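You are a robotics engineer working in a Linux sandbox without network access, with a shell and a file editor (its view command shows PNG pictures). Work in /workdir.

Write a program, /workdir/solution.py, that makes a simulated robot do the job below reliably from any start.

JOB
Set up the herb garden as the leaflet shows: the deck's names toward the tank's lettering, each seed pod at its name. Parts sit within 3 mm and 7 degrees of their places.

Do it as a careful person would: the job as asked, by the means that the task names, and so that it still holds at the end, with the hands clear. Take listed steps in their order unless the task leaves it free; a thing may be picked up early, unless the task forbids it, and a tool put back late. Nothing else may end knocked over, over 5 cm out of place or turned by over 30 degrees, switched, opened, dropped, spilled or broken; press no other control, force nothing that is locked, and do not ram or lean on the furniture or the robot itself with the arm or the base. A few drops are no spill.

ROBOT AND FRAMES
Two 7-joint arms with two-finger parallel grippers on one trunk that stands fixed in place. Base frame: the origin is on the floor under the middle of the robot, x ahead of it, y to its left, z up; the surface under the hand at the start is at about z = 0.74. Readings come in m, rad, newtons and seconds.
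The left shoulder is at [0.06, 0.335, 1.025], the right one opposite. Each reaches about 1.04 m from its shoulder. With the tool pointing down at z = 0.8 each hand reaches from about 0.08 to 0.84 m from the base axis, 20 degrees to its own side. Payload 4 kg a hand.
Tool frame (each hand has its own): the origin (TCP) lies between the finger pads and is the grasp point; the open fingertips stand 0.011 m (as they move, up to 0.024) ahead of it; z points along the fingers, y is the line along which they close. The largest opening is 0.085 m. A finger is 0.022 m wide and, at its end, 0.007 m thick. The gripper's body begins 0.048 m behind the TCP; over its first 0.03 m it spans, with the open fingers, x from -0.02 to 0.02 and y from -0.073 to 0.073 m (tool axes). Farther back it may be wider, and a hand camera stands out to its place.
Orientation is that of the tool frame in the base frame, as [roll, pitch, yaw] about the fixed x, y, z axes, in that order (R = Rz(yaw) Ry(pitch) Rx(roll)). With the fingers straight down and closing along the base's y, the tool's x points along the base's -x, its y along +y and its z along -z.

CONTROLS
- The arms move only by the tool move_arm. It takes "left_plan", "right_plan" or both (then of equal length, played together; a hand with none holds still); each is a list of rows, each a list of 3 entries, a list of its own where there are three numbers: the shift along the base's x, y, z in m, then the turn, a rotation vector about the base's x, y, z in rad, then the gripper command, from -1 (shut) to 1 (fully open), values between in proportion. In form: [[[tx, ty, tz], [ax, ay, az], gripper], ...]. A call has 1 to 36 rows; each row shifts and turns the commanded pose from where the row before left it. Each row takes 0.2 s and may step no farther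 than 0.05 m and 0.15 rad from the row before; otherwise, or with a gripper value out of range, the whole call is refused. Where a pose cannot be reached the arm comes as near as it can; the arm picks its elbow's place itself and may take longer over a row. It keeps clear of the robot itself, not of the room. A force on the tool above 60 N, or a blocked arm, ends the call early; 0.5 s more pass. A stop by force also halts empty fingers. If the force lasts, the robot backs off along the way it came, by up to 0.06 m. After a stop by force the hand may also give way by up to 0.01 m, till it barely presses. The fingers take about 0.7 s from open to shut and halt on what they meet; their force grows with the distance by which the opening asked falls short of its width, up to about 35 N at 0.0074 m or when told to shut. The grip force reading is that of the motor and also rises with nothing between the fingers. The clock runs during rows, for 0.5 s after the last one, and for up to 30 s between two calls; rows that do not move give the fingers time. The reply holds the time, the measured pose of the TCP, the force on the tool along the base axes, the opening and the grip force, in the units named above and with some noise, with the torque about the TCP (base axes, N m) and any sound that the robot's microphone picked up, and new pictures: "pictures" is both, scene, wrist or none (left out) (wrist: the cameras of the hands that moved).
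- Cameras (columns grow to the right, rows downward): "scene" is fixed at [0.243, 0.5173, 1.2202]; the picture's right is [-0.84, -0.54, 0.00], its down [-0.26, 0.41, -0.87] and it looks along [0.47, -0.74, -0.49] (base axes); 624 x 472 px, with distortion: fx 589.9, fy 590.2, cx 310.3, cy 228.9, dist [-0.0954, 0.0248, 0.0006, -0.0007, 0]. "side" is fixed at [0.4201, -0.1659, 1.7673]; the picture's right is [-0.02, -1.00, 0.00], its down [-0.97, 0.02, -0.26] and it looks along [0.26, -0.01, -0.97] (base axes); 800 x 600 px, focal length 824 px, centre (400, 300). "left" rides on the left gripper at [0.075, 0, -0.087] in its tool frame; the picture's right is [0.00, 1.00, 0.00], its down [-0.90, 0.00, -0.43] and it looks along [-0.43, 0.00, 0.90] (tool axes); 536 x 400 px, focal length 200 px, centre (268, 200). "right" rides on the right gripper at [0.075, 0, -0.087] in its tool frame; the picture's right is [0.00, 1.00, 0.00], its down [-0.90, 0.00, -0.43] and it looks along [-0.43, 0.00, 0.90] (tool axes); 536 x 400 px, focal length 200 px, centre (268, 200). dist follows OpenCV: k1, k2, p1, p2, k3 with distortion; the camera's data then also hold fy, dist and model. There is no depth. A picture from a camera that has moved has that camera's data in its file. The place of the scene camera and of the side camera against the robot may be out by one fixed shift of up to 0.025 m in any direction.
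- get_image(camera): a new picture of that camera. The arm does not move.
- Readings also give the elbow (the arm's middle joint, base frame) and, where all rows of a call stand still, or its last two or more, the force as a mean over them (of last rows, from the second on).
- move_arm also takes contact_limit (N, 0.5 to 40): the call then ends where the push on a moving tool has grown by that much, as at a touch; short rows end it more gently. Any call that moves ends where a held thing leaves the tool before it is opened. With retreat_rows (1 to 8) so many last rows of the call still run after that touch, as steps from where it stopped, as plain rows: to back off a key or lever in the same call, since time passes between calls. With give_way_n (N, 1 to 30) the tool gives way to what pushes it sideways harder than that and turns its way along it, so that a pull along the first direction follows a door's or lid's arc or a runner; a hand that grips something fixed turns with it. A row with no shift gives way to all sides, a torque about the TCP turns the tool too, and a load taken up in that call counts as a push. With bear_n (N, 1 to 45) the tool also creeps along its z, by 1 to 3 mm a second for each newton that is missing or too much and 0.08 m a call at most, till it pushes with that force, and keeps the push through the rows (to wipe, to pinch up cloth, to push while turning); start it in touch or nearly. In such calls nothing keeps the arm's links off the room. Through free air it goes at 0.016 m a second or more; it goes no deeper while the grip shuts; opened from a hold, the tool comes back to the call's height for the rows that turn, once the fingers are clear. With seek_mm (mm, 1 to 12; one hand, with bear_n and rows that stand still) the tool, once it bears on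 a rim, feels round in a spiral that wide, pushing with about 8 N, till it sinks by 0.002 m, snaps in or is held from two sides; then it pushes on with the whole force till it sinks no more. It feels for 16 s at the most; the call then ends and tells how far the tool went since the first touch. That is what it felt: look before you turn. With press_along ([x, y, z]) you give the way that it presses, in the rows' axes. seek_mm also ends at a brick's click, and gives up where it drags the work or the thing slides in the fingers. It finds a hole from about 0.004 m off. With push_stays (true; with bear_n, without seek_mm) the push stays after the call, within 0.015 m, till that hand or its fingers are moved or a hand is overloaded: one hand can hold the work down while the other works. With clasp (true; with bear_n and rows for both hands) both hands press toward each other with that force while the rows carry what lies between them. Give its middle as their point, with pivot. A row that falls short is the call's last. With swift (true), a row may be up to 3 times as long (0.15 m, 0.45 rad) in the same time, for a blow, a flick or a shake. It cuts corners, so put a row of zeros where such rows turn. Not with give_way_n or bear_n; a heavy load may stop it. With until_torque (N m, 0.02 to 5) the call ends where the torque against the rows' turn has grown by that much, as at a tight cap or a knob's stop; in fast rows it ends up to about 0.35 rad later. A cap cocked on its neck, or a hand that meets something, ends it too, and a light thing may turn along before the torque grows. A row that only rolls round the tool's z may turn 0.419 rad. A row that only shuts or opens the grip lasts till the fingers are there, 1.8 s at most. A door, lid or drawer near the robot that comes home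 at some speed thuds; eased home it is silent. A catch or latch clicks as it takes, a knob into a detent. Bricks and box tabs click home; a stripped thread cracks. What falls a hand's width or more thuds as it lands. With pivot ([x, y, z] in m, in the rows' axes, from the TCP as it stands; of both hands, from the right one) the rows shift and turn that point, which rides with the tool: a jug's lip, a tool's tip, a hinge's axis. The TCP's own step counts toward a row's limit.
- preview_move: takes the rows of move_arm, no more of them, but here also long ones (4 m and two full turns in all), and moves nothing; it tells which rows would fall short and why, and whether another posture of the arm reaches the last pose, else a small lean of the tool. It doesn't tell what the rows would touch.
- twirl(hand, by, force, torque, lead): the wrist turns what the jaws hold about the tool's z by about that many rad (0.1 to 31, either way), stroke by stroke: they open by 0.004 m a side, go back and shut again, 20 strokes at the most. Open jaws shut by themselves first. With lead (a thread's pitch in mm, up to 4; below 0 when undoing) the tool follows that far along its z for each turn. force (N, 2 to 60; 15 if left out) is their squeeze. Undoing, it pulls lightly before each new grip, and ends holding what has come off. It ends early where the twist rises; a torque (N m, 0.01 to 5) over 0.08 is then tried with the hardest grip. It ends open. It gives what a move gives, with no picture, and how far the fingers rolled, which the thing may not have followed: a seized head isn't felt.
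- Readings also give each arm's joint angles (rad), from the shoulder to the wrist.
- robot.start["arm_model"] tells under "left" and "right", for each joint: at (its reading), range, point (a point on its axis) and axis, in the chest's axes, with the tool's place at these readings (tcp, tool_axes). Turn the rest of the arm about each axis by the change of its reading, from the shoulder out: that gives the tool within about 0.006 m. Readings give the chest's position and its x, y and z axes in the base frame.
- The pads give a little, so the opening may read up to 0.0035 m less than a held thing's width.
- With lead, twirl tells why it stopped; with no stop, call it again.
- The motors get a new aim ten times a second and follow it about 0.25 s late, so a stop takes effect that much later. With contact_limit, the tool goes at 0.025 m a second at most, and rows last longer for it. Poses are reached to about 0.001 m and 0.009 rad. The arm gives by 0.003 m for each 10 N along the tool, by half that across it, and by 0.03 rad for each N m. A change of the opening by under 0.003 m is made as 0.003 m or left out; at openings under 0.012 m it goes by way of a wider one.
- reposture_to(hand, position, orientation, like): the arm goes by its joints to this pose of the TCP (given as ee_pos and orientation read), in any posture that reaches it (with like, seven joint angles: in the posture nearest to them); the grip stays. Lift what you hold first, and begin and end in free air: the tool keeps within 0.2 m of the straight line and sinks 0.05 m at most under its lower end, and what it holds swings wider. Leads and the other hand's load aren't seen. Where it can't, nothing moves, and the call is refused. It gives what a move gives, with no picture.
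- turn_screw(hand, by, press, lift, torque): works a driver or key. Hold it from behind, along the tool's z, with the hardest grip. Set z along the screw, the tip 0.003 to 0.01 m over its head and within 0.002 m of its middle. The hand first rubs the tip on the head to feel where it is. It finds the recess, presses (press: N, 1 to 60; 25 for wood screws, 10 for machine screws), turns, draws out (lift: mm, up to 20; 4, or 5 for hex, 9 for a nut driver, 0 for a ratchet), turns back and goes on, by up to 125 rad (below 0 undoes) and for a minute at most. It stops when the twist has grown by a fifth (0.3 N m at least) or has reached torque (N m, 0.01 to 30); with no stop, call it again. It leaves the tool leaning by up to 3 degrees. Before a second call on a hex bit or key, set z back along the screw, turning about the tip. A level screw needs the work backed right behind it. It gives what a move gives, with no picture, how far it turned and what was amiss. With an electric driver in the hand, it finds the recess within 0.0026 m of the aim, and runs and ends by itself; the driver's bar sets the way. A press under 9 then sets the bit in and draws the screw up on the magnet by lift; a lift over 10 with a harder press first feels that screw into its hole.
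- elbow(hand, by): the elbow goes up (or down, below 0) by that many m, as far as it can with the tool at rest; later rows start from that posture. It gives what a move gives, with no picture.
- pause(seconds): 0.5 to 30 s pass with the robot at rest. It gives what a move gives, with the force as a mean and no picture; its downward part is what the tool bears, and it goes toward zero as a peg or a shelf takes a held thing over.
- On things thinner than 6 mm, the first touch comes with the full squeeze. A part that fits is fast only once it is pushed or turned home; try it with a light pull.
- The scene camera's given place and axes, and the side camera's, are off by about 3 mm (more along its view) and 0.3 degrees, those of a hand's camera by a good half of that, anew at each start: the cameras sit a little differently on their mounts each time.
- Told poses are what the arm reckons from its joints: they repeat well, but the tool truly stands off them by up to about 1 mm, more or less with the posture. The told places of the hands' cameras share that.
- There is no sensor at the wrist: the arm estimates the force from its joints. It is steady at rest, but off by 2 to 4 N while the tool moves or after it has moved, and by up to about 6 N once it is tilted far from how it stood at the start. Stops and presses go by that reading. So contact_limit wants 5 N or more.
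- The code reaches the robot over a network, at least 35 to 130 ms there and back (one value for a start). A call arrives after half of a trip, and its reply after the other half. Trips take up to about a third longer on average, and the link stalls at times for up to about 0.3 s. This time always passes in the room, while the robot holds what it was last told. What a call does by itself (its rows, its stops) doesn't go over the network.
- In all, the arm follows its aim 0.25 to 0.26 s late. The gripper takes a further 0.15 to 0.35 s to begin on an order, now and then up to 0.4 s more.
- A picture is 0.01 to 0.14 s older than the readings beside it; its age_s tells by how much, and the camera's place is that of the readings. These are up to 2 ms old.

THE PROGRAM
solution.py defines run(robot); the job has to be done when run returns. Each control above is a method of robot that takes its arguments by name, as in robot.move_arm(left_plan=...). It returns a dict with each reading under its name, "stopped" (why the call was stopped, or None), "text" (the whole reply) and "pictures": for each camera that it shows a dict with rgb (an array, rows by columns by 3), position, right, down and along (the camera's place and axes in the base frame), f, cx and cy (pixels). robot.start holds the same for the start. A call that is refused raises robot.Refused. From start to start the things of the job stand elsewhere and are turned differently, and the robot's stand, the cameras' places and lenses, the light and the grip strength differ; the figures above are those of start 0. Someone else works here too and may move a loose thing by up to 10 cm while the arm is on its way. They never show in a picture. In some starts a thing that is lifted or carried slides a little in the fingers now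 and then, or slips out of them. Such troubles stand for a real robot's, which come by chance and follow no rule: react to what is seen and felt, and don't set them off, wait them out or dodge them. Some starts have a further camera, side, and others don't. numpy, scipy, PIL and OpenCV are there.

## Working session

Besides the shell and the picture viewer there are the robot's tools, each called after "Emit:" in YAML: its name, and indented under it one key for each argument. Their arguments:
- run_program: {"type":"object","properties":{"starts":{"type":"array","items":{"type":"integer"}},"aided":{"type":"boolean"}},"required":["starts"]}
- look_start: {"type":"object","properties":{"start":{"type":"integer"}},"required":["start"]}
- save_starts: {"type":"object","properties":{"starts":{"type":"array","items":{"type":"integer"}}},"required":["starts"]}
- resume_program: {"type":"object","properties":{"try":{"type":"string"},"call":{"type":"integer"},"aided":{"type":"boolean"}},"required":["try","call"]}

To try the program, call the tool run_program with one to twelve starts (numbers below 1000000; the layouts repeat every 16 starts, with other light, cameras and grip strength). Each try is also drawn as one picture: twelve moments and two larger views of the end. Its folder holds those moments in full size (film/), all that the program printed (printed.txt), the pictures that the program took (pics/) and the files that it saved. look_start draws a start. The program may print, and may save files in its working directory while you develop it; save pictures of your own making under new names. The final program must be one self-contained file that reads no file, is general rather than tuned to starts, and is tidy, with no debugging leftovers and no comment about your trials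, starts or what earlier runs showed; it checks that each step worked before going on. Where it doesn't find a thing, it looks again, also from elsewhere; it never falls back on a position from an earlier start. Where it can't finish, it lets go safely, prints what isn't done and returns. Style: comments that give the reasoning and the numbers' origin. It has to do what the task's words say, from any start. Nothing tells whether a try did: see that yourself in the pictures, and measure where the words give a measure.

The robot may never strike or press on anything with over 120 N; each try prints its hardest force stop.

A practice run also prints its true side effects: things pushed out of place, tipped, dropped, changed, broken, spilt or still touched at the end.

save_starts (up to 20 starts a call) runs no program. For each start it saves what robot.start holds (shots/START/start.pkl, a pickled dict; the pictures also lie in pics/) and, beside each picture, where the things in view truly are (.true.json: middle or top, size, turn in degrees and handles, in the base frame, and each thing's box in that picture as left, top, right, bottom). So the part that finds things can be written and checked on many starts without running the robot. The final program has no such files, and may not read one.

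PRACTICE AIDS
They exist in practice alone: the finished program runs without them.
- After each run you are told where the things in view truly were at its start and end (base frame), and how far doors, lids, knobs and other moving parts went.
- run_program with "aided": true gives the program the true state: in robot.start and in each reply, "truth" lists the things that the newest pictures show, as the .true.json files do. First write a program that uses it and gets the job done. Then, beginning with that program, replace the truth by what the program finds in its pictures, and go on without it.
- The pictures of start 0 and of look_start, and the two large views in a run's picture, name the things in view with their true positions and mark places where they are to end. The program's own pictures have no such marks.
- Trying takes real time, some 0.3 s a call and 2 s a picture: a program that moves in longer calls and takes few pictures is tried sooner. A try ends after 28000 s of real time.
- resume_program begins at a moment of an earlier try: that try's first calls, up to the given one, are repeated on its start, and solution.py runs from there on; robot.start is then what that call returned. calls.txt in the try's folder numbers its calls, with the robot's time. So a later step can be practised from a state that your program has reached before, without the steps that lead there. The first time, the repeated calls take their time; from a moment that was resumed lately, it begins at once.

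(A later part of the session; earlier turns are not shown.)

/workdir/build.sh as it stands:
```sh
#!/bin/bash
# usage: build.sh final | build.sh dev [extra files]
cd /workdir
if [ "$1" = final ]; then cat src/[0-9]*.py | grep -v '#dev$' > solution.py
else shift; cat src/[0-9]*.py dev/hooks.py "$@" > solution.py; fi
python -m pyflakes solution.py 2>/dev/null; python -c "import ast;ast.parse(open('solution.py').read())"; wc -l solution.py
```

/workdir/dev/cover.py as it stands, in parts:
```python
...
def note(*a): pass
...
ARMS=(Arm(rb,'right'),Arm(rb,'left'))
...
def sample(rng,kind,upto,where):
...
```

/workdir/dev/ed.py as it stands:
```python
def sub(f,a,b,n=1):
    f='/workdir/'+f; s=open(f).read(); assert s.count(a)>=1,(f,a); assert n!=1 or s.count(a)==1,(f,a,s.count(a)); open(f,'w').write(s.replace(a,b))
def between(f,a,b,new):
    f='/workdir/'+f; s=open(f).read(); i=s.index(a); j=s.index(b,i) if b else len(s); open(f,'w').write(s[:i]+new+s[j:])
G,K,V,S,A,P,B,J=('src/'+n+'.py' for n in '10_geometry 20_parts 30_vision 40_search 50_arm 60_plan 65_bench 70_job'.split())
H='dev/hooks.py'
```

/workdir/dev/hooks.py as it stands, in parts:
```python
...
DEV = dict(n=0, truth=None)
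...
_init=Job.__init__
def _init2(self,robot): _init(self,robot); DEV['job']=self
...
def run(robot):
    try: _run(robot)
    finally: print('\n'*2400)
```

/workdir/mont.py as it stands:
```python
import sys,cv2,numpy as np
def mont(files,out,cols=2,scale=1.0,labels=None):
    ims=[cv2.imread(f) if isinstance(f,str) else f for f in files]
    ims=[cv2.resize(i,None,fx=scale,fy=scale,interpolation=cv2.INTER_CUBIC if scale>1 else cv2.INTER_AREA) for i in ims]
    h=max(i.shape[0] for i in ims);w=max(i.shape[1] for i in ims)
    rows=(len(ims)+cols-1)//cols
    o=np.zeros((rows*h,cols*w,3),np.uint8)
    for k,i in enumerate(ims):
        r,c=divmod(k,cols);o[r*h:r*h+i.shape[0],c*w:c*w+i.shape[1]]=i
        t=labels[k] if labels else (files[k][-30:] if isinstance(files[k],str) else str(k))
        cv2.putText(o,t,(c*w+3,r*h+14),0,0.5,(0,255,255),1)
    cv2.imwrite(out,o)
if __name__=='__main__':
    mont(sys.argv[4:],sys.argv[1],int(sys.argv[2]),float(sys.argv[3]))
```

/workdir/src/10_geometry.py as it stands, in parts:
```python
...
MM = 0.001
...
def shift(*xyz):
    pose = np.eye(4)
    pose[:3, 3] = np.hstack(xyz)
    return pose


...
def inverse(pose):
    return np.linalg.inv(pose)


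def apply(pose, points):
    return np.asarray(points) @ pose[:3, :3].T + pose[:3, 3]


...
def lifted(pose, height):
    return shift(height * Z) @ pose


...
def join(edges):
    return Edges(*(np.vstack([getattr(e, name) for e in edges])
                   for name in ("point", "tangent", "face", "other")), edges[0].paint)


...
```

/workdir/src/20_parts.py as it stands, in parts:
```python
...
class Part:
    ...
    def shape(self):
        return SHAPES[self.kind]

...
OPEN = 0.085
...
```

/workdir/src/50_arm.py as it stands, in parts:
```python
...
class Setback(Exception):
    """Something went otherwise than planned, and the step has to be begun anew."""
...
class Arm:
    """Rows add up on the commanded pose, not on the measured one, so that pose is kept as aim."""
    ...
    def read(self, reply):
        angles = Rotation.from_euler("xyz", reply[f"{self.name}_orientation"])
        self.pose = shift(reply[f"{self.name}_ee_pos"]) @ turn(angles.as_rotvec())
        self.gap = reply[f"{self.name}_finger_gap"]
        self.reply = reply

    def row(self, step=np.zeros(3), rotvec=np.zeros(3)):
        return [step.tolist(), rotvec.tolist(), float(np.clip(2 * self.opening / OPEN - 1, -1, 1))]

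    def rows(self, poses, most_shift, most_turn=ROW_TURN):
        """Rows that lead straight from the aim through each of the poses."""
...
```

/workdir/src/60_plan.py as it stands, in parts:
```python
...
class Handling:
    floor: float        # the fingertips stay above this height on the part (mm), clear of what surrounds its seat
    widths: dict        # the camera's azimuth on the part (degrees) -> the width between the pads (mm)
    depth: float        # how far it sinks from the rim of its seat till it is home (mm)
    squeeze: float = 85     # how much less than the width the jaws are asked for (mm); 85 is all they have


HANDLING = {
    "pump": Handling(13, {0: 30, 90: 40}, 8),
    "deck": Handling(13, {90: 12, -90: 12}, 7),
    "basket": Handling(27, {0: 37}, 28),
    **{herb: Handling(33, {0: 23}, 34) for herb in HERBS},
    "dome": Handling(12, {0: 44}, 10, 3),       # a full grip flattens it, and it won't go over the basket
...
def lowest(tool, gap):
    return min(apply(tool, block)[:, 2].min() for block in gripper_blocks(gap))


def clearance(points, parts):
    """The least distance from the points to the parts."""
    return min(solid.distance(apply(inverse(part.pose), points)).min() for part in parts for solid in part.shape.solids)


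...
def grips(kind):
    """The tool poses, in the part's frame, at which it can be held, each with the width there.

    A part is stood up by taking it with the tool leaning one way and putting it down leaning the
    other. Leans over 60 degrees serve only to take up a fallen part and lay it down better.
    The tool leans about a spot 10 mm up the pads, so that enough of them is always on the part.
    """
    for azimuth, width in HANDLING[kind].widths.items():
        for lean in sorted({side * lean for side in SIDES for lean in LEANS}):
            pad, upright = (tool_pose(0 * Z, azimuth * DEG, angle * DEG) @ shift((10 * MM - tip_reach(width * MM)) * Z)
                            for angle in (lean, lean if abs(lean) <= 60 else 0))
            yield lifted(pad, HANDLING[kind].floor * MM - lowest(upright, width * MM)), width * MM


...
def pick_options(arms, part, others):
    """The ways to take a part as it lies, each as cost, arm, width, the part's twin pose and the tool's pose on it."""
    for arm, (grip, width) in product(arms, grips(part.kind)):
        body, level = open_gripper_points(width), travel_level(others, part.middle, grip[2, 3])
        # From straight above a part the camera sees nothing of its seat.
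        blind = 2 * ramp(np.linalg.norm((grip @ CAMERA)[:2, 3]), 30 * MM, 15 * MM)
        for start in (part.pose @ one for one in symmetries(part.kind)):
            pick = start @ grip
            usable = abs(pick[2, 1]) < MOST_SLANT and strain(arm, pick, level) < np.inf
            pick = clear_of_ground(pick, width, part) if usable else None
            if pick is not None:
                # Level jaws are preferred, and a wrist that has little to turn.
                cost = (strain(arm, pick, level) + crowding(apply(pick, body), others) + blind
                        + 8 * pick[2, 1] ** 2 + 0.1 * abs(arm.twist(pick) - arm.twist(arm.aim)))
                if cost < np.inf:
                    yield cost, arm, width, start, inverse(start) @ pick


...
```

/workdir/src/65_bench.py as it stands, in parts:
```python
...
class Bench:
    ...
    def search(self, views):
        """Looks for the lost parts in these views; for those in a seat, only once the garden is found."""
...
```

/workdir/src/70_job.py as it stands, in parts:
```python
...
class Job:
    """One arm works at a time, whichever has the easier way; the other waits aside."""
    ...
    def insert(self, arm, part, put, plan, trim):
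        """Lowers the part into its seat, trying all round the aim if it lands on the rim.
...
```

```bash
cd /workdir/dev; cat > e10.py <<'E'
import cover as C
from cover import *
import lib
g0=lib.grips
def variants(V):
    def g(kind):
        for grip,w in g0(kind):
            for v in V: yield grip@shift(np.array(v)*MM),w
    return g
def test(name,kind,upto,where,n):
    rng=np.random.default_rng(0); R=collections.defaultdict(list)
    for _ in range(n):
        seats,parts,p,k=sample(rng,kind,upto,where)
        R[int(k)].append(any(lib.pick_options(ARMS,p,parts)))
    print(name,kind,where,{k:f"{sum(v)}/{len(v)}" for k,v in sorted(R.items())},sum(map(sum,R.values())),flush=True)
for name,V,play in [('base',[(0,0,0)],6),('z10',[(0,0,0),(0,0,-10)],6),('z10,16',[(0,0,0),(0,0,-10),(0,0,-16)],6),
               ('z10 x7',[(0,0,0),(0,0,-10),(7,0,-10),(-7,0,-10)],6),('z10 play3',[(0,0,0),(0,0,-10)],3),('z10 x7 play3',[(0,0,0),(0,0,-10),(7,0,-10),(-7,0,-10)],3)]:
    lib.grips=variants(V); lib.PLAY=play*MM
    test(name,'pump',1,sys.argv[1],100)
E
(python3 e10.py tank > /tmp/c1.txt 2>&1 & python3 e10.py table > /tmp/c2.txt 2>&1; wait); cat /tmp/c1.txt /tmp/c2.txt
```

```text
base pump tank {0: '14/23', 1: '3/21', 2: '9/28', 3: '12/28'} 38
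z10 pump tank {0: '16/23', 1: '10/21', 2: '21/28', 3: '19/28'} 66
z10,16 pump tank {0: '19/23', 1: '14/21', 2: '22/28', 3: '20/28'} 75
z10 x7 pump tank {0: '22/23', 1: '13/21', 2: '22/28', 3: '22/28'} 79
z10 play3 pump tank {0: '19/23', 1: '12/21', 2: '21/28', 3: '22/28'} 74
z10 x7 play3 pump tank {0: '22/23', 1: '14/21', 2: '22/28', 3: '22/28'} 80
base pump table {0: '18/34', 1: '7/25', 2: '8/21', 3: '6/20'} 39
z10 pump table {0: '22/34', 1: '7/25', 2: '9/21', 3: '9/20'} 47
z10,16 pump table {0: '24/34', 1: '10/25', 2: '12/21', 3: '11/20'} 57
z10 x7 pump table {0: '27/34', 1: '9/25', 2: '13/21', 3: '10/20'} 59
z10 play3 pump table {0: '22/34', 1: '7/25', 2: '11/21', 3: '10/20'} 50
z10 x7 play3 pump table {0: '25/34', 1: '11/25', 2: '13/21', 3: '12/20'} 61
```

```bash
cd /workdir; cat > /tmp/slips.py <<'E'
import re,glob
n=0
for f in sorted(glob.glob('runs/0[1-9]*/printed.txt')):
    L=open(f).read().split('\n')
    if not any(l.startswith('==') for l in L) or any('DROP' in l for l in L): continue
    n+=1
    for i,l in enumerate(L):
        if 'left the tool' in l and '!' in l or 'it left the fingers' in l and 'left the tool' not in L[i-1]:
            j=max(k for k in range(i) if L[k].startswith('=='))
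            held=sum('held' in x and 'left the tool' not in x for x in L[j:i])
            t0=float(L[j].split()[-1]); m=re.search(r'(\d+\.\d) stopped in row (\d+)',l)
            sb=next((x for x in L[i:] if 'SETBACK' in x),'')
            print(f.split('/')[1],L[j].split()[1],'sightings',held,'t',m and round(float(m[1])-t0,1),'row',m and m[2],sb[9:80])
print(n)
E
python3 /tmp/slips.py; sed -n 60,200p src/40_search.py
```

```text
014_start101 dome sightings 0 t 20.3 row 1 <[ 0.2  1.1 -13.5] yaw 30.0/-83 tilt 0.0/0 z 0.754>
014_start104 post sightings 0 t 18.7 row 4 <[ 0.2 1.2 -0. ] yaw -171.6/7 tilt 90.0/90 z 0.74>
014_start104 post sightings 0 t 14.6 row 6 <[-3.4 10.1 -0. ] yaw -173.4/6 tilt 90.0/90 z 0.74>
019_start7 basil sightings 2 t 23.7 row 10 <[-35.4 -60.5 113.8] yaw 90.0/-143 tilt 0.2/0 z 0.74>
019_start7 dill sightings 1 t 18.6 row 6 <[-35.4 -60.5 113.8] yaw 90.0/-143 tilt 0.2/0 z 0.74>
019_start7 dome sightings 0 t 18.4 row 7 <[83.2 5.6 -1.9] yaw 75.0/-115 tilt 0.0/170 z 0.737>
019_start8 hood sightings 0 t 18.1 row 5 [679.7 -620.0 740.0 | -0.0 -0.0 160.3]
020_start112 dome sightings 0 t 13.9 row 1 <[ -0.4 -60.1 -0. ] yaw -170.5/9 tilt 90.0/90 z 0.74>
020_start113 hood sightings 0 t 14.4 row 5 [605.7 -603.4 740.0 | 0.0 -0.0 -158.3]
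020_start117 basil sightings 1 t 21.1 row 10 <[-129. -194.  101.7] yaw -0.3/-78 tilt 0.1/0 z 0.74>
020_start117 chive sightings 1 t 18.0 row 5 <[-59.4 -35.2 112.6] yaw 45.1/-88 tilt 0.2/0 z 0.74>
020_start119 dome sightings 0 t 16.4 row 1 <[-1.1 0.1 0.2] yaw 60.0/-96 tilt 0.0/0 z 0.74>
020_start119 dome sightings 0 t 17.6 row 4 <[-1.1 0.1 0.2] yaw 60.0/-96 tilt 0.0/0 z 0.74>
020_start121 basil sightings 1 t 23.3 row 8 <[-111.6 -151.4 112.6] yaw 15.4/-46 tilt 0.2/87 z 0.738>
020_start122 dill sightings 0 t 15.5 row 4 <[ 0.4 -0.1 -0.1] yaw 45.0/-102 tilt 0.0/0 z 0.74>
020_start122 post sightings 0 t 15.9 row 7 <[-26.2 -25.4 -0. ] yaw 177.5/-175 tilt 90.0/90 z 0.74>
021_start104 deck sightings 0 t 12.8 row 5 <[0.7 3.2 0.5] yaw -91.3/-91 tilt 0.0/0 z 0.74>
021_start123 dome sightings 0 t 17.0 row 7 <[ 92.8 -42.1 -4.8] yaw 75.0/-137 tilt 0.0/165 z 0.737>
034_start501 dome sightings 0 t 15.7 row 1 
036_start114 dome sightings 0 t 17.2 row 6 <[-2.5 -2.  0.2] yaw 60.0/-101 tilt 0.0/0 z 0.74>
036_start207 dome sightings 0 t 15.6 row 6 <[ 44. -28.8 -1.8] yaw 30.0/74 tilt 0.0/170 z 0.737>
036_start513 dome sightings 2 t 46.2 row 6 <[ 42.6 -72.3  0.1] yaw 75.0/-93 tilt 0.0/0 z 0.74>
036_start513 dome sightings 0 t None row None <[ 42.6 -72.3  0.1] yaw 75.0/-93 tilt 0.0/0 z 0.74>
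036_start514 dome sightings 0 t 17.0 row 7 <[ 41.9 -129.9  0.1] yaw 30.0/-112 tilt 0.0/180 z 0.74>
036_start7 deck sightings 0 t 14.8 row 5 <[ 4.2 -3.7 0.5] yaw -79.6/-78 tilt 0.0/0 z 0.74>
041_start526 pump sightings 0 t 18.7 row 7 <[-135.8  73.5  -1.5] yaw -55.8/-70 tilt 0.0/90 z 0.744>
68
        peaks += [(score[i, j], FIELD[i, j], yaw) for i, j in cells]
    places = []
    for _, spot, yaw in sorted(peaks, key=lambda peak: -peak[0]):
        near = [turns for centre, turns in places if np.linalg.norm(centre - spot) < 0.02]      # under a part's width
        if near and len(near[0]) < most_turns or not near and len(places) < most:
            guess = Part(kind, shift(spot) @ turn(yaw * Z) @ rest)
            if near and not any(alike(guess, other) for other in near[0]):
                near[0].append(guess)
            elif not near and not any(overlap(guess, other) for other in taken):
                places.append((spot, [guess]))
    return [turns for _, turns in places]


def overlap(part, other):
    """Whether a part can't be where it is, because the other one is there."""
    centres = [part.middle, *(apply(part.pose, solid.centre) for solid in part.shape.solids[:2])]
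    local = apply(inverse(other.pose), centres)
    if other.kind == "leaflet":     # the parts printed on it mustn't pass for real ones, which would be behind it
        aside, behind, _ = local[0]
        return behind > -8 * MM and abs(aside) < 0.22 + 0.6 * behind
    return any(solid.distance(local).min() < 2 * MM for solid in other.shape.solids)


def alike(part, other):
    """Whether the fits from two guesses would end at the same turn."""
    return angle_between(part.pose, nearest_like(part.kind, other.pose, part.pose)) < 20 * DEG


def worth(view, part):
    """A view is good if it shows all of the part, from near and from steeply above: 5 at best from 0.2 m."""
    sight = part.middle - view.eye
    shown = view.sample(view.free, view.project(apply(part.pose, part.shape.corners))).mean()
    return shown * ramp(-unit(sight)[2], 0.3, 1) / np.linalg.norm(sight)


def best_views(part, views):
    return sorted(views, key=lambda view: -worth(view, part))[:3]


def weigh(guess, views, taken, slack):
    """Fits a guess. It counts for nothing inside another part, and for less if it would mostly be hidden."""
    views = best_views(guess, views)
    found = fit(guess.shape, guess.pose, views, slack, taken, WIDE)
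    part = Part(guess.kind, found.pose)
    points = apply(part.pose, part.shape.solids[0].edges.point)
    shown = [view.sample(view.free, view.project(points)) * (first_hit(taken, view.eye, points - view.eye) > 0.98)
             for view in views]
    found.match *= ramp(np.mean(shown), 0.2, 0.45) * (not any(overlap(part, other) for other in taken))
    return found


def find(kind, level, views, taken):
    """The best fit of a part that lies flat at this level and isn't one of the taken.

    A less usual attitude has to fit clearly better.
    """
    best = NOTHING
    for rest in resting(kind, level):
        to_beat = best.score + 0.1
        for turns in guesses(kind, rest, views, taken, 8):
            for guess in turns:
                found = weigh(guess, views, taken, standing(10 * MM, 10 * DEG))
                if found.score > to_beat:
                    best, to_beat = found, found.score
            if best.score > CERTAIN:
                return best
    return best


def find_leaning(kind, views, taken):
    """The best fit of a part that leans on something: each way of lying flat is tilted and let loose."""
    fits = [NOTHING]
    for rest in resting(kind, TABLE_Z):
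        for guess in sum(guesses(kind, rest, views, taken, 2), []):
            axes = (guess.pose @ inverse(rest))[:3, :3]
            for tilt in (0 * X, X, -X, Y, -Y):
                pose = nudged(guess.pose, np.hstack([3 * MM * Z, 25 * DEG * axes @ tilt]), guess.middle)
                found = weigh(Part(kind, pose), views, taken, afloat(8 * MM, 12 * DEG))
                if -3 * MM < Part(kind, found.pose).bottom - TABLE_Z < 12 * MM:     # it neither sinks nor hovers
                    fits.append(found)
    return max(fits, key=lambda found: found.score)


def ground_under(part, parts):
    """The height of the surface below a part's middle."""
    return max(TABLE_Z, part.middle[2] - first_hit(parts, part.middle, -Z[None])[0])
```

```bash
cd /workdir/dev; cat > e11.py <<'E'
from cover import *
import lib
g0=lib.grips
def variants(V):
    def g(kind):
        for v in V:
            for grip,w in g0(kind): yield grip@shift(np.array(v)*MM),w
    return g
for a in sys.argv[1:]:
    kind,upto,where,n=a.split(':'); rng=np.random.default_rng(1); bad=[]
    lib.grips=g0; lib.PLAY=6*MM
    for _ in range(int(n)):
        seats,parts,p,k=sample(rng,kind,int(upto),where)
        if not any(lib.pick_options(ARMS,p,parts)): bad.append((parts,p,int(k)))
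    print(a,'without grip',len(bad),flush=True)
    for parts,p,k in bad:
        r=[]
        for name,V,play in [('z5',[(0,0,-5)],6),('z5x5',[(5,0,-5),(-5,0,-5)],6),('play3',[(0,0,0)],3)]:
            lib.grips=variants(V); lib.PLAY=play*MM
            r.append(name if any(lib.pick_options(ARMS,p,parts)) else '-')
        print('   ',k,(apply(inverse(parts[0].pose),p.middle)*1000).round()[:2],round(clearance(apply(p.pose,p.shape.points),parts[:1])*1000),r,flush=True)
E
(timeout 560 python3 e11.py dill:8:table:40 dill:9:deck:40 > /tmp/c1.txt 2>&1 & timeout 560 python3 e11.py dome:12:table:30 basket:4:table:30 > /tmp/c2.txt 2>&1; wait); cat /tmp/c1.txt /tmp/c2.txt
```

```text
dill:8:table:40 without grip 5
    0 [-89.  71.] 5 ['-', 'z5x5', '-']
    1 [122.  83.] 6 ['-', '-', '-']
    2 [-39.  93.] 14 ['-', '-', '-']
    0 [49. 67.] 1 ['-', 'z5x5', '-']
    1 [136.  87.] 22 ['-', '-', '-']
dill:9:deck:40 without grip 4
    2 [45.  7.] 34 ['-', '-', '-']
    2 [39.  8.] 32 ['-', '-', '-']
    2 [-24. -20.] 21 ['-', '-', '-']
    2 [47. -6.] 35 ['z5', 'z5x5', '-']
dome:12:table:30 without grip 2
    0 [-41. 100.] 9 ['-', 'z5x5', '-']
    2 [-39.  93.] 4 ['-', '-', '-']
basket:4:table:30 without grip 2
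    1 [124.  81.] 3 ['-', '-', '-']
    2 [-39.  93.] 7 ['-', '-', '-']
```

```bash
cd /workdir; python3 - <<'E'
import sys; sys.path.insert(0,'dev')
from ed import *
sub(P,'''85 is all they have

''','''85 is all they have
    spare: float = 0    # how far the grip may be drawn back on it for want of room (mm)

''')
sub(P,'''    "pump": Handling(13, {0: 30, 90: 40}, 8),
''','''    "pump": Handling(13, {0: 30, 90: 40}, 8, spare=10),     # fallen into the tank, it lies deep between the walls
''')
sub(P,'''    """The tool poses, in the part's frame, at which it can be held, each with the width there.
''','''    """The tool poses, in the part's frame, at which it can be held, each with the width there and a cost.
''')
sub(P,'''    for azimuth, width in HANDLING[kind].widths.items():
''','''    handling = HANDLING[kind]
    nudges = [0 * Z] + [handling.spare * MM * (aside * X - Z) for aside in (0, -0.7, 0.7) if handling.spare]
    for azimuth, width in handling.widths.items():
''')
sub(P,'''            yield lifted(pad, HANDLING[kind].floor * MM - lowest(upright, width * MM)), width * MM
''','''            grip = lifted(pad, handling.floor * MM - lowest(upright, width * MM))
            yield from ((grip @ shift(nudge), width * MM, np.linalg.norm(nudge) / (6 * MM)) for nudge in nudges)
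''')
sub(P,'''    for arm, (grip, width) in product''','''    for arm, (grip, width, shallow) in product''')
sub(P,'''others) + blind
''','''others) + blind + shallow
''')
E
cat > dev/fly.py <<'E'

FLY=dict(p=0.25,kinds=None)
_put=Job.put
def _put2(self,part,plan,hold,seat):
    rng=DEV.setdefault('rng',np.random.default_rng(int(abs(self.left.robot.start['left_ee_pos'][0])*1e5)+FLY.get('seed',0)))
    done=DEV.setdefault('dropped',set()); DEV['drop']=None
    if id(part) not in done:
        done.add(id(part))
        if rng.random()<(FLY['kinds'] or {}).get(part.kind,FLY['p']): DEV['drop']=dict(n=rng.choice([2,2,2,3]),kind=part.kind)
    try: _put(self,part,plan,hold,seat)
    finally: DEV['drop']=None
Job.put=_put2
_play=Arm.play
def _play2(self,rows,**o):
    d=DEV.get('drop')
    if d and self.held_gap and len(rows)>2:
        d['n']-=1
        if d['n']==0:
            k=int(DEV['rng'].integers(0,max(1,len(rows)-2))); wide=float(min(1,2*(self.held_gap+10*MM)/OPEN-1))
            note("DROP",d['kind'],'descent' if o else 'travel',k,len(rows))
            self.held_gap=None
            _play(self,rows[:k]+[[r[0],r[1],wide] for r in rows[k:k+4]],**o); self.aim=self.pose
            _play(self,[[[0,0,0],[0,0,0],wide]]); _play(self,[self.row()])
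            raise Setback("it left the fingers")
    return _play(self,rows,**o)
Arm.play=_play2
E
./build.sh dev; grep -n "left the\|^11[0-9]\| 11[4-9]\.[0-9] s\| 12[0-2]\.[0-9] s" runs/041_start526/calls.txt | head -20
```

```text
1884 solution.py
60:60 115.1 s move_arm
61:61 116.5 s move_arm
62:62 117.3 s move_arm
63:63 117.5 s preview_move
64:64 121.5 s move_arm
65:65 122.2 s move_arm
66:66 122.3 s preview_move
110:110 291.1 s move_arm
111:111 291.9 s move_arm
112:112 312.2 s preview_move
113:113 320.1 s move_arm
114:114 320.9 s move_arm
115:115 321.7 s move_arm
116:116 321.8 s preview_move
117:117 326.8 s move_arm
118:118 327.6 s move_arm
119:119 327.7 s preview_move
```

Emit:
resume_program:
  try: "041_start526"
  call: 62
  aided: true

```text
start 526: the program crashed; ended at 117 s after 0 calls; force stops 0; side effects: none; picture: runs/042_start526/film.png
truly, at the start (base frame, m): garden tank middle [0.717, -0.129, 0.77], turned -80.0 degrees; water pump middle [0.529, 0.023, 0.763], turned -56.0 degrees; planting deck middle [0.542, -0.167, 0.754], turned -93.0 degrees; grow basket middle [0.604, 0.054, 0.759], turned -81.0 degrees; basil pod middle [0.458, -0.387, 0.764], turned -62.0 degrees; grow dome middle [0.615, -0.35, 0.758], turned -83.0 degrees; grow basket middle [0.598, 0.131, 0.759], turned -96.0 degrees; dill pod middle [0.441, -0.269, 0.764], turned -105.0 degrees; grow dome middle [0.597, -0.46, 0.758], turned -78.0 degrees; grow basket middle [0.667, 0.088, 0.759], turned -69.0 degrees; chive pod middle [0.519, -0.34, 0.764], turned -96.0 degrees; grow dome middle [0.723, -0.34, 0.758], turned -79.0 degrees; grow basket middle [0.754, 0.151, 0.759], turned -86.0 degrees; thyme pod middle [0.53, -0.42, 0.764], turned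 -91.0 degrees; grow dome middle [0.674, -0.459, 0.758], turned -92.0 degrees; lamp post middle [0.528, 0.147, 0.747], turned 15.0 degrees
truly, at the end (base frame, m): garden tank middle [0.717, -0.129, 0.77], turned -80.0 degrees; water pump middle [0.666, -0.051, 0.764], turned 147.0 degrees; planting deck middle [0.542, -0.167, 0.754], turned -93.0 degrees; grow basket middle [0.604, 0.054, 0.759], turned -81.0 degrees; basil pod middle [0.458, -0.387, 0.764], turned -62.0 degrees; grow dome middle [0.615, -0.35, 0.758], turned -83.0 degrees; grow basket middle [0.598, 0.131, 0.759], turned -96.0 degrees; dill pod middle [0.441, -0.269, 0.764], turned -105.0 degrees; grow dome middle [0.597, -0.46, 0.758], turned -78.0 degrees; grow basket middle [0.667, 0.088, 0.759], turned -69.0 degrees; chive pod middle [0.519, -0.34, 0.764], turned -96.0 degrees; grow dome middle [0.723, -0.34, 0.758], turned -79.0 degrees; grow basket middle [0.754, 0.151, 0.759], turned -86.0 degrees; thyme pod middle [0.53, -0.42, 0.764], turned -91.0 degrees; grow dome middle [0.674, -0.459, 0.758], turned -92.0 degrees; lamp post middle [0.528, 0.147, 0.747], turned 15.0 degrees

































































































































































































































































































































































































































































































































































































































































































































































































































































































































































































































































































































































































































































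











































































































































































































































































































































































Traceback (most recent call last):
  File "solution.py", line 1883, in run
    try: _run(robot)
         ~~~~^^^^^^^
  File "solution.py", line 1827, in run
    job = Job(robot)
  File "solution.py", line 1879, in _init2
    def _init2(self,robot): _init(self,robot); DEV['job']=self
                            ~~~~~^^^^^^^^^^^^
  File "solution.py", line 1455, in __init__
    self.right, self.left = self.arms = Arm(robot, "right"), Arm(robot, "left")
                                        ~~~^^^^^^^^^^^^^^^^
  File "solution.py", line 812, in __init__
    self.gains = View(robot.start["pictures"][name], self.gap).balance()
                      ~~~~~~~~~~~~~~~~~~~~~~~^^^^^^
KeyError: 'right'
```

```bash
cd /workdir; R=$(ls -d runs/* | tail -1); echo $R; grep -v '^$' $R/printed.txt | cut -c1-200 | sed -n '18,62p'
```

```text
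runs/042_start526
    self.gains = View(robot.start["pictures"][name], self.gap).balance()
                      ~~~~~~~~~~~~~~~~~~~~~~~^^^^^^
KeyError: 'right'
```

```bash
cd /workdir; python3 - <<'E'
import sys; sys.path.insert(0,'dev')
from ed import *
sub(H,'''def _init2(self,robot): _init(self,robot); DEV['job']=self''','''def _init2(self,robot):
    for h in ('left','right'):
        if h not in robot.start['pictures']: robot.start['pictures'][h]=robot.get_image(camera=h)['pictures'][h]
    _init(self,robot); DEV['job']=self''')
sub(H,"finally: print('\\n'*2400)","finally: print(' '*1500)")
E
./build.sh dev
```

```text
1887 solution.py
```

Emit:
resume_program:
  try: "041_start526"
  call: 62
  aided: true

```text
start 526: the program ran to its end; ended at 993 s after 586 calls; force stops 0; side effects: none; picture: runs/043_start526/film.png
truly, at the start (base frame, m): garden tank middle [0.717, -0.129, 0.77], turned -80.0 degrees; water pump middle [0.529, 0.023, 0.763], turned -56.0 degrees; planting deck middle [0.542, -0.167, 0.754], turned -93.0 degrees; grow basket middle [0.604, 0.054, 0.759], turned -81.0 degrees; basil pod middle [0.458, -0.387, 0.764], turned -62.0 degrees; grow dome middle [0.615, -0.35, 0.758], turned -83.0 degrees; grow basket middle [0.598, 0.131, 0.759], turned -96.0 degrees; dill pod middle [0.441, -0.269, 0.764], turned -105.0 degrees; grow dome middle [0.597, -0.46, 0.758], turned -78.0 degrees; grow basket middle [0.667, 0.088, 0.759], turned -69.0 degrees; chive pod middle [0.519, -0.34, 0.764], turned -96.0 degrees; grow dome middle [0.723, -0.34, 0.758], turned -79.0 degrees; grow basket middle [0.754, 0.151, 0.759], turned -86.0 degrees; thyme pod middle [0.53, -0.42, 0.764], turned -91.0 degrees; grow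 dome middle [0.674, -0.459, 0.758], turned -92.0 degrees; lamp post middle [0.528, 0.147, 0.747], turned 15.0 degrees
truly, at the end (base frame, m): garden tank middle [0.717, -0.129, 0.77], turned -80.0 degrees; water pump middle [0.704, -0.131, 0.767], turned 100.0 degrees; planting deck middle [0.703, -0.132, 0.807], turned -80.0 degrees; grow basket middle [0.726, -0.228, 0.795], turned -101.0 degrees; basil pod middle [0.692, -0.034, 0.804], turned -38.0 degrees; grow dome middle [0.716, -0.169, 0.822], turned -57.0 degrees; grow basket middle [0.716, -0.17, 0.795], turned -87.0 degrees; dill pod middle [0.702, -0.091, 0.804], turned 175.0 degrees; grow dome middle [0.727, -0.228, 0.822], turned -53.0 degrees; grow basket middle [0.702, -0.091, 0.795], turned -30.0 degrees; chive pod middle [0.716, -0.17, 0.804], turned -71.0 degrees; grow dome middle [0.693, -0.034, 0.822], turned -69.0 degrees; grow basket middle [0.692, -0.034, 0.795], turned -90.0 degrees; thyme pod middle [0.726, -0.228, 0.804], turned -63.0 degrees; grow dome middle [0.702, -0.09, 0.822], turned -52.0 degrees; lamp post middle [0.771, -0.119, 0.845], turned -80.0 degrees
52 [0.2 0.3 0. ][0. 0. 0.] [572.9 -604.3 740.0 | -0.0 -0.0 174.8]
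 gap 0.0316 23.3
  (v104) held hood m0.75 n95 [ 0.1 0. -0.7][ 0. -0.3 0. ] [771.9 -122.7 949.1 | -0.5 -0.0 -79.4] was [772.0 -122.7 948.4 | -0.2 -0.0 -79.4]
 refit deck m0.77 n92 [-0.4 -0.  0. ][ 0. -0. -0.1] <[ 0.4 -1.4 0.5] yaw -80.2/-80 tilt 0.0/0 z 0.793>
  (v105) held hood m0.69 n96 [-0.3 -0.  0.1][ 0. 0. -0.] [772.8 -121.9 932.1 | -0.1 0.2 -79.9] was [773.0 -121.8 932.3 | -0.1 0.2 -79.9]
 refit deck m0.74 n79 [ 0.1 -0.1 0. ][-0. -0. -0.] <[ 0.5 -1.5 0.5] yaw -80.2/-80 tilt 0.0/0 z 0.793>
 down 0 short 0 [-0.2 -0.  0.3][ 0.2 0.1 -0. ] [773.0 -121.0 900.9 | 0.1 0.1 -79.8]
  (v106) refit hood m0.56 n248 [-0.5 0.1 -0. ][ 0. -0. -0.3] [772.1 -121.0 901.0 | -0.2 0.1 -80.1]
  (v107)  (v108)  (v109) refit deck m0.85 n105 [ 0.1 0.1 -0. ][-0. -0.  0.1] <[ 0.6 -1.4 0.5] yaw -80.1/-80 tilt 0.0/0 z 0.793>
  home 0.94 free 0.94 True True
 search hood m0.94 n497 seated [770.2 -121.2 901.0 | 2.1 -0.3 -80.1]
The garden is set up.
```

```bash
cd /workdir; R=$(ls -d runs/* | tail -1); echo $R; grep -v '^ *$' $R/printed.txt | cut -c1-200 | grep -n "pump\|SHOVE\|The \|No \|!\|gap\|down" | head -40
```

```text
runs/043_start526
6: search pump m0.89 n61  <[-0.7 0.1 -1.7] yaw -94.7/147 tilt 91.4/90 z 0.744>
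22:== pump DETOUR left cost 4.6 az 22 lean 7 tw 69 st 0.692 -> az 45 lean 8 tw 69 st 0.495 189.0
23:  (v014) refit pump m0.74 n69 [-0.2 0.1 -0. ][0. 0. 0.5] <[-1.  0.4 -1.7] yaw -94.3/147 tilt 91.4/90 z 0.744>
24:  (v015) refit pump m0.53 n69 [ 0.1 -0.2 -0. ][ 0.  0. -0.5] <[-0.8 0. -1.7] yaw -94.8/147 tilt 91.4/90 z 0.744>
25: gap 0.0304 22.3
26:  (v016)  (v017)  (v018) search pump m0.86 n65  <[-1.3 0.1 -0.1] yaw 47.2/44 tilt 90.0/90 z 0.74>
27:== pump  left cost 10.0 az 44 lean -45 tw 66 st 0.690 -> az 280 lean 45 tw -30 st 0.651 257.5
28:  (v019) refit pump m0.90 n74 [ 0.3 0.1 -0. ][ 0. -0. -0.1] <[-1.  0.2 -0.1] yaw 50.4/44 tilt 90.0/90 z 0.74>
29:  (v020) refit pump m0.64 n78 [-0.1 -0.3 0. ][-0.  0. -0.2] <[-1. -0.2 -0.1] yaw 46.2/44 tilt 90.0/90 z 0.74>
30: gap 0.03 22.8
31:  (v021) held pump m0.87 n59 [ 0.2 0.2 -0.8][-0.1 -0.6 0. ] <[-0.9 0. -0. ] yaw -80.1/100 tilt 0.7/0 z 0.825> was <[-0.6 -0.2 -0.7] yaw -80.0/100 tilt 0.3/0 z 0.825>
33:  (v022) held pump m0.58 n57 [-1.8 0.2 -3.1][-0. -4.6 -0. ] <[-1.1 2.2 -0.2] yaw -80.4/100 tilt 4.5/1 z 0.759> was <[-0.6 0.6 -1.1] yaw -80.4/100 tilt 0.3/1 z 0.759>
35: down 0 short 0 [ 0.1 -0.4 -0.1][-0.1 0.  0.1] <[-0.6 -0.1 -0. ] yaw -80.2/100 tilt 0.2/1 z 0.744>
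36:  (v023) refit pump m0.71 n78 [0.5 0.2 0. ][-0. -0.  0.6] <[-0.2 0.7 -0.5] yaw -79.6/100 tilt 0.0/0 z 0.744>
40: gap 0.0121 23.5
45: down 0 short 0 [0. 0. 0.1][-0. -0. -0.1] <[ 0.7 -1.5 1. ] yaw -80.1/-80 tilt 0.4/0 z 0.793>
50: gap 0.0367 23.0
55: down 0 short 3 [-0.5 -0.1 1.4][ 0. -0.1 0. ] <[-0.  0.3 -1.9] yaw -50.0/-91 tilt 0.0/0 z 0.778>
60: gap 0.0363 22.7
65: down 0 short 3 [ 0.1 -0.5 1.4][-0.2 0.2 0.2] <[ 0.8 -1.3 -1.9] yaw 84.9/-29 tilt 0.1/0 z 0.778>
70: gap 0.0367 22.9
75: down 0 short 3 [0. 0.1 2.3][ 0. -0.1 0.2] <[ 0.3 -1.9 -1.8] yaw 84.9/-86 tilt 0.1/0 z 0.778>
80: gap 0.0363 22.5
85: down 0 short 4 [-0. -0.2 3.4][ 0.  0. -0.1] <[ 0.4 -1. -4.4] yaw 84.9/-100 tilt 0.3/0 z 0.779>
90: gap 0.0226 23.3
97: down 0 short 4 [-0.1 0.1 4.1][-0.1 0.  0.1] <[ 0.4 -1.7 -1.4] yaw 40.0/-38 tilt 0.0/0 z 0.781>
102: gap 0.0226 22.7
103:   ! right 555.8 stopped in row 9 (right hand): the held thing left the tool; the commanded pose is now the measured one []
104:The dill: it left the fingers.
117: gap 0.023 22.8
124: down 0 short 3 [0.1 0.1 3.6][-0.1 -0.  0.2] <[-1.4 -0.1 -4.4] yaw -170.1/171 tilt 0.1/3 z 0.783>
129: gap 0.023 23.2
136: down 0 short 4 [0.3 0.5 3.6][-0.2 -0.2 -0.1] <[ 0.2 -1.4 -4.4] yaw 129.8/-71 tilt 0.1/0 z 0.783>
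141: gap 0.0226 23.1
148: down 0 short 3 [ 0.3 -0.7 2.3][ 0. -0.  0.3] <[ 0.4 -0.6 -2.2] yaw 130.0/-65 tilt 0.3/0 z 0.782>
153: gap 0.0429 5.9
160: down 0 short 0 [ 1.1 0.6 -0.3][ 0. -0.3 0.1] <[-0.6 -1.5 0.5] yaw 55.0/-69 tilt 0.1/0 z 0.804>
165: gap 0.0429 5.7
172: down 0 short 0 [ 0.  0.6 -0.2][-0.2 -0. -0. ] <[ 0.6 -2.1 -0.2] yaw 69.9/-52 tilt 0.1/0 z 0.804>
177: gap 0.0429 4.7
```

```bash
cd /workdir; python3 - <<'E'
import sys; sys.path.insert(0,'dev')
from ed import *
sub(H,"finally: print(' '*1500)","finally: print('\\n'*2400)")
E
./build.sh dev dev/fly.py
cat > /tmp/ev.py <<'E'
import re,glob,sys
for f in sorted(glob.glob(f'/workdir/runs/{sys.argv[1]}*/printed.txt')):
    L=[l for l in open(f).read().split('\n') if l.strip()]; out=[]
    for l in L:
        if l.startswith('DROP'): out.append('|'+' '.join(l.split()[1:3]))
        elif 'DETOUR' in l: out.append('detour:'+l.split()[1])
        elif 'SHOVE' in l: out.append('shove')
        elif l.startswith('No way'): out.append('noway')
        elif l.startswith('The ') and 'left the fingers' not in l: out.append('['+l[4:44]+']')
        elif l.startswith('Not') or l.startswith('Stopped') or 'Error' in l: out.append('!!'+l[:60])
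    s=' '.join(out); s=re.sub(r'(noway ){3,}',lambda m:f'noway×{len(m[0])//6} ',s)
    print(f.split('/')[-2][4:],s)
E
```

```text
1913 solution.py
```

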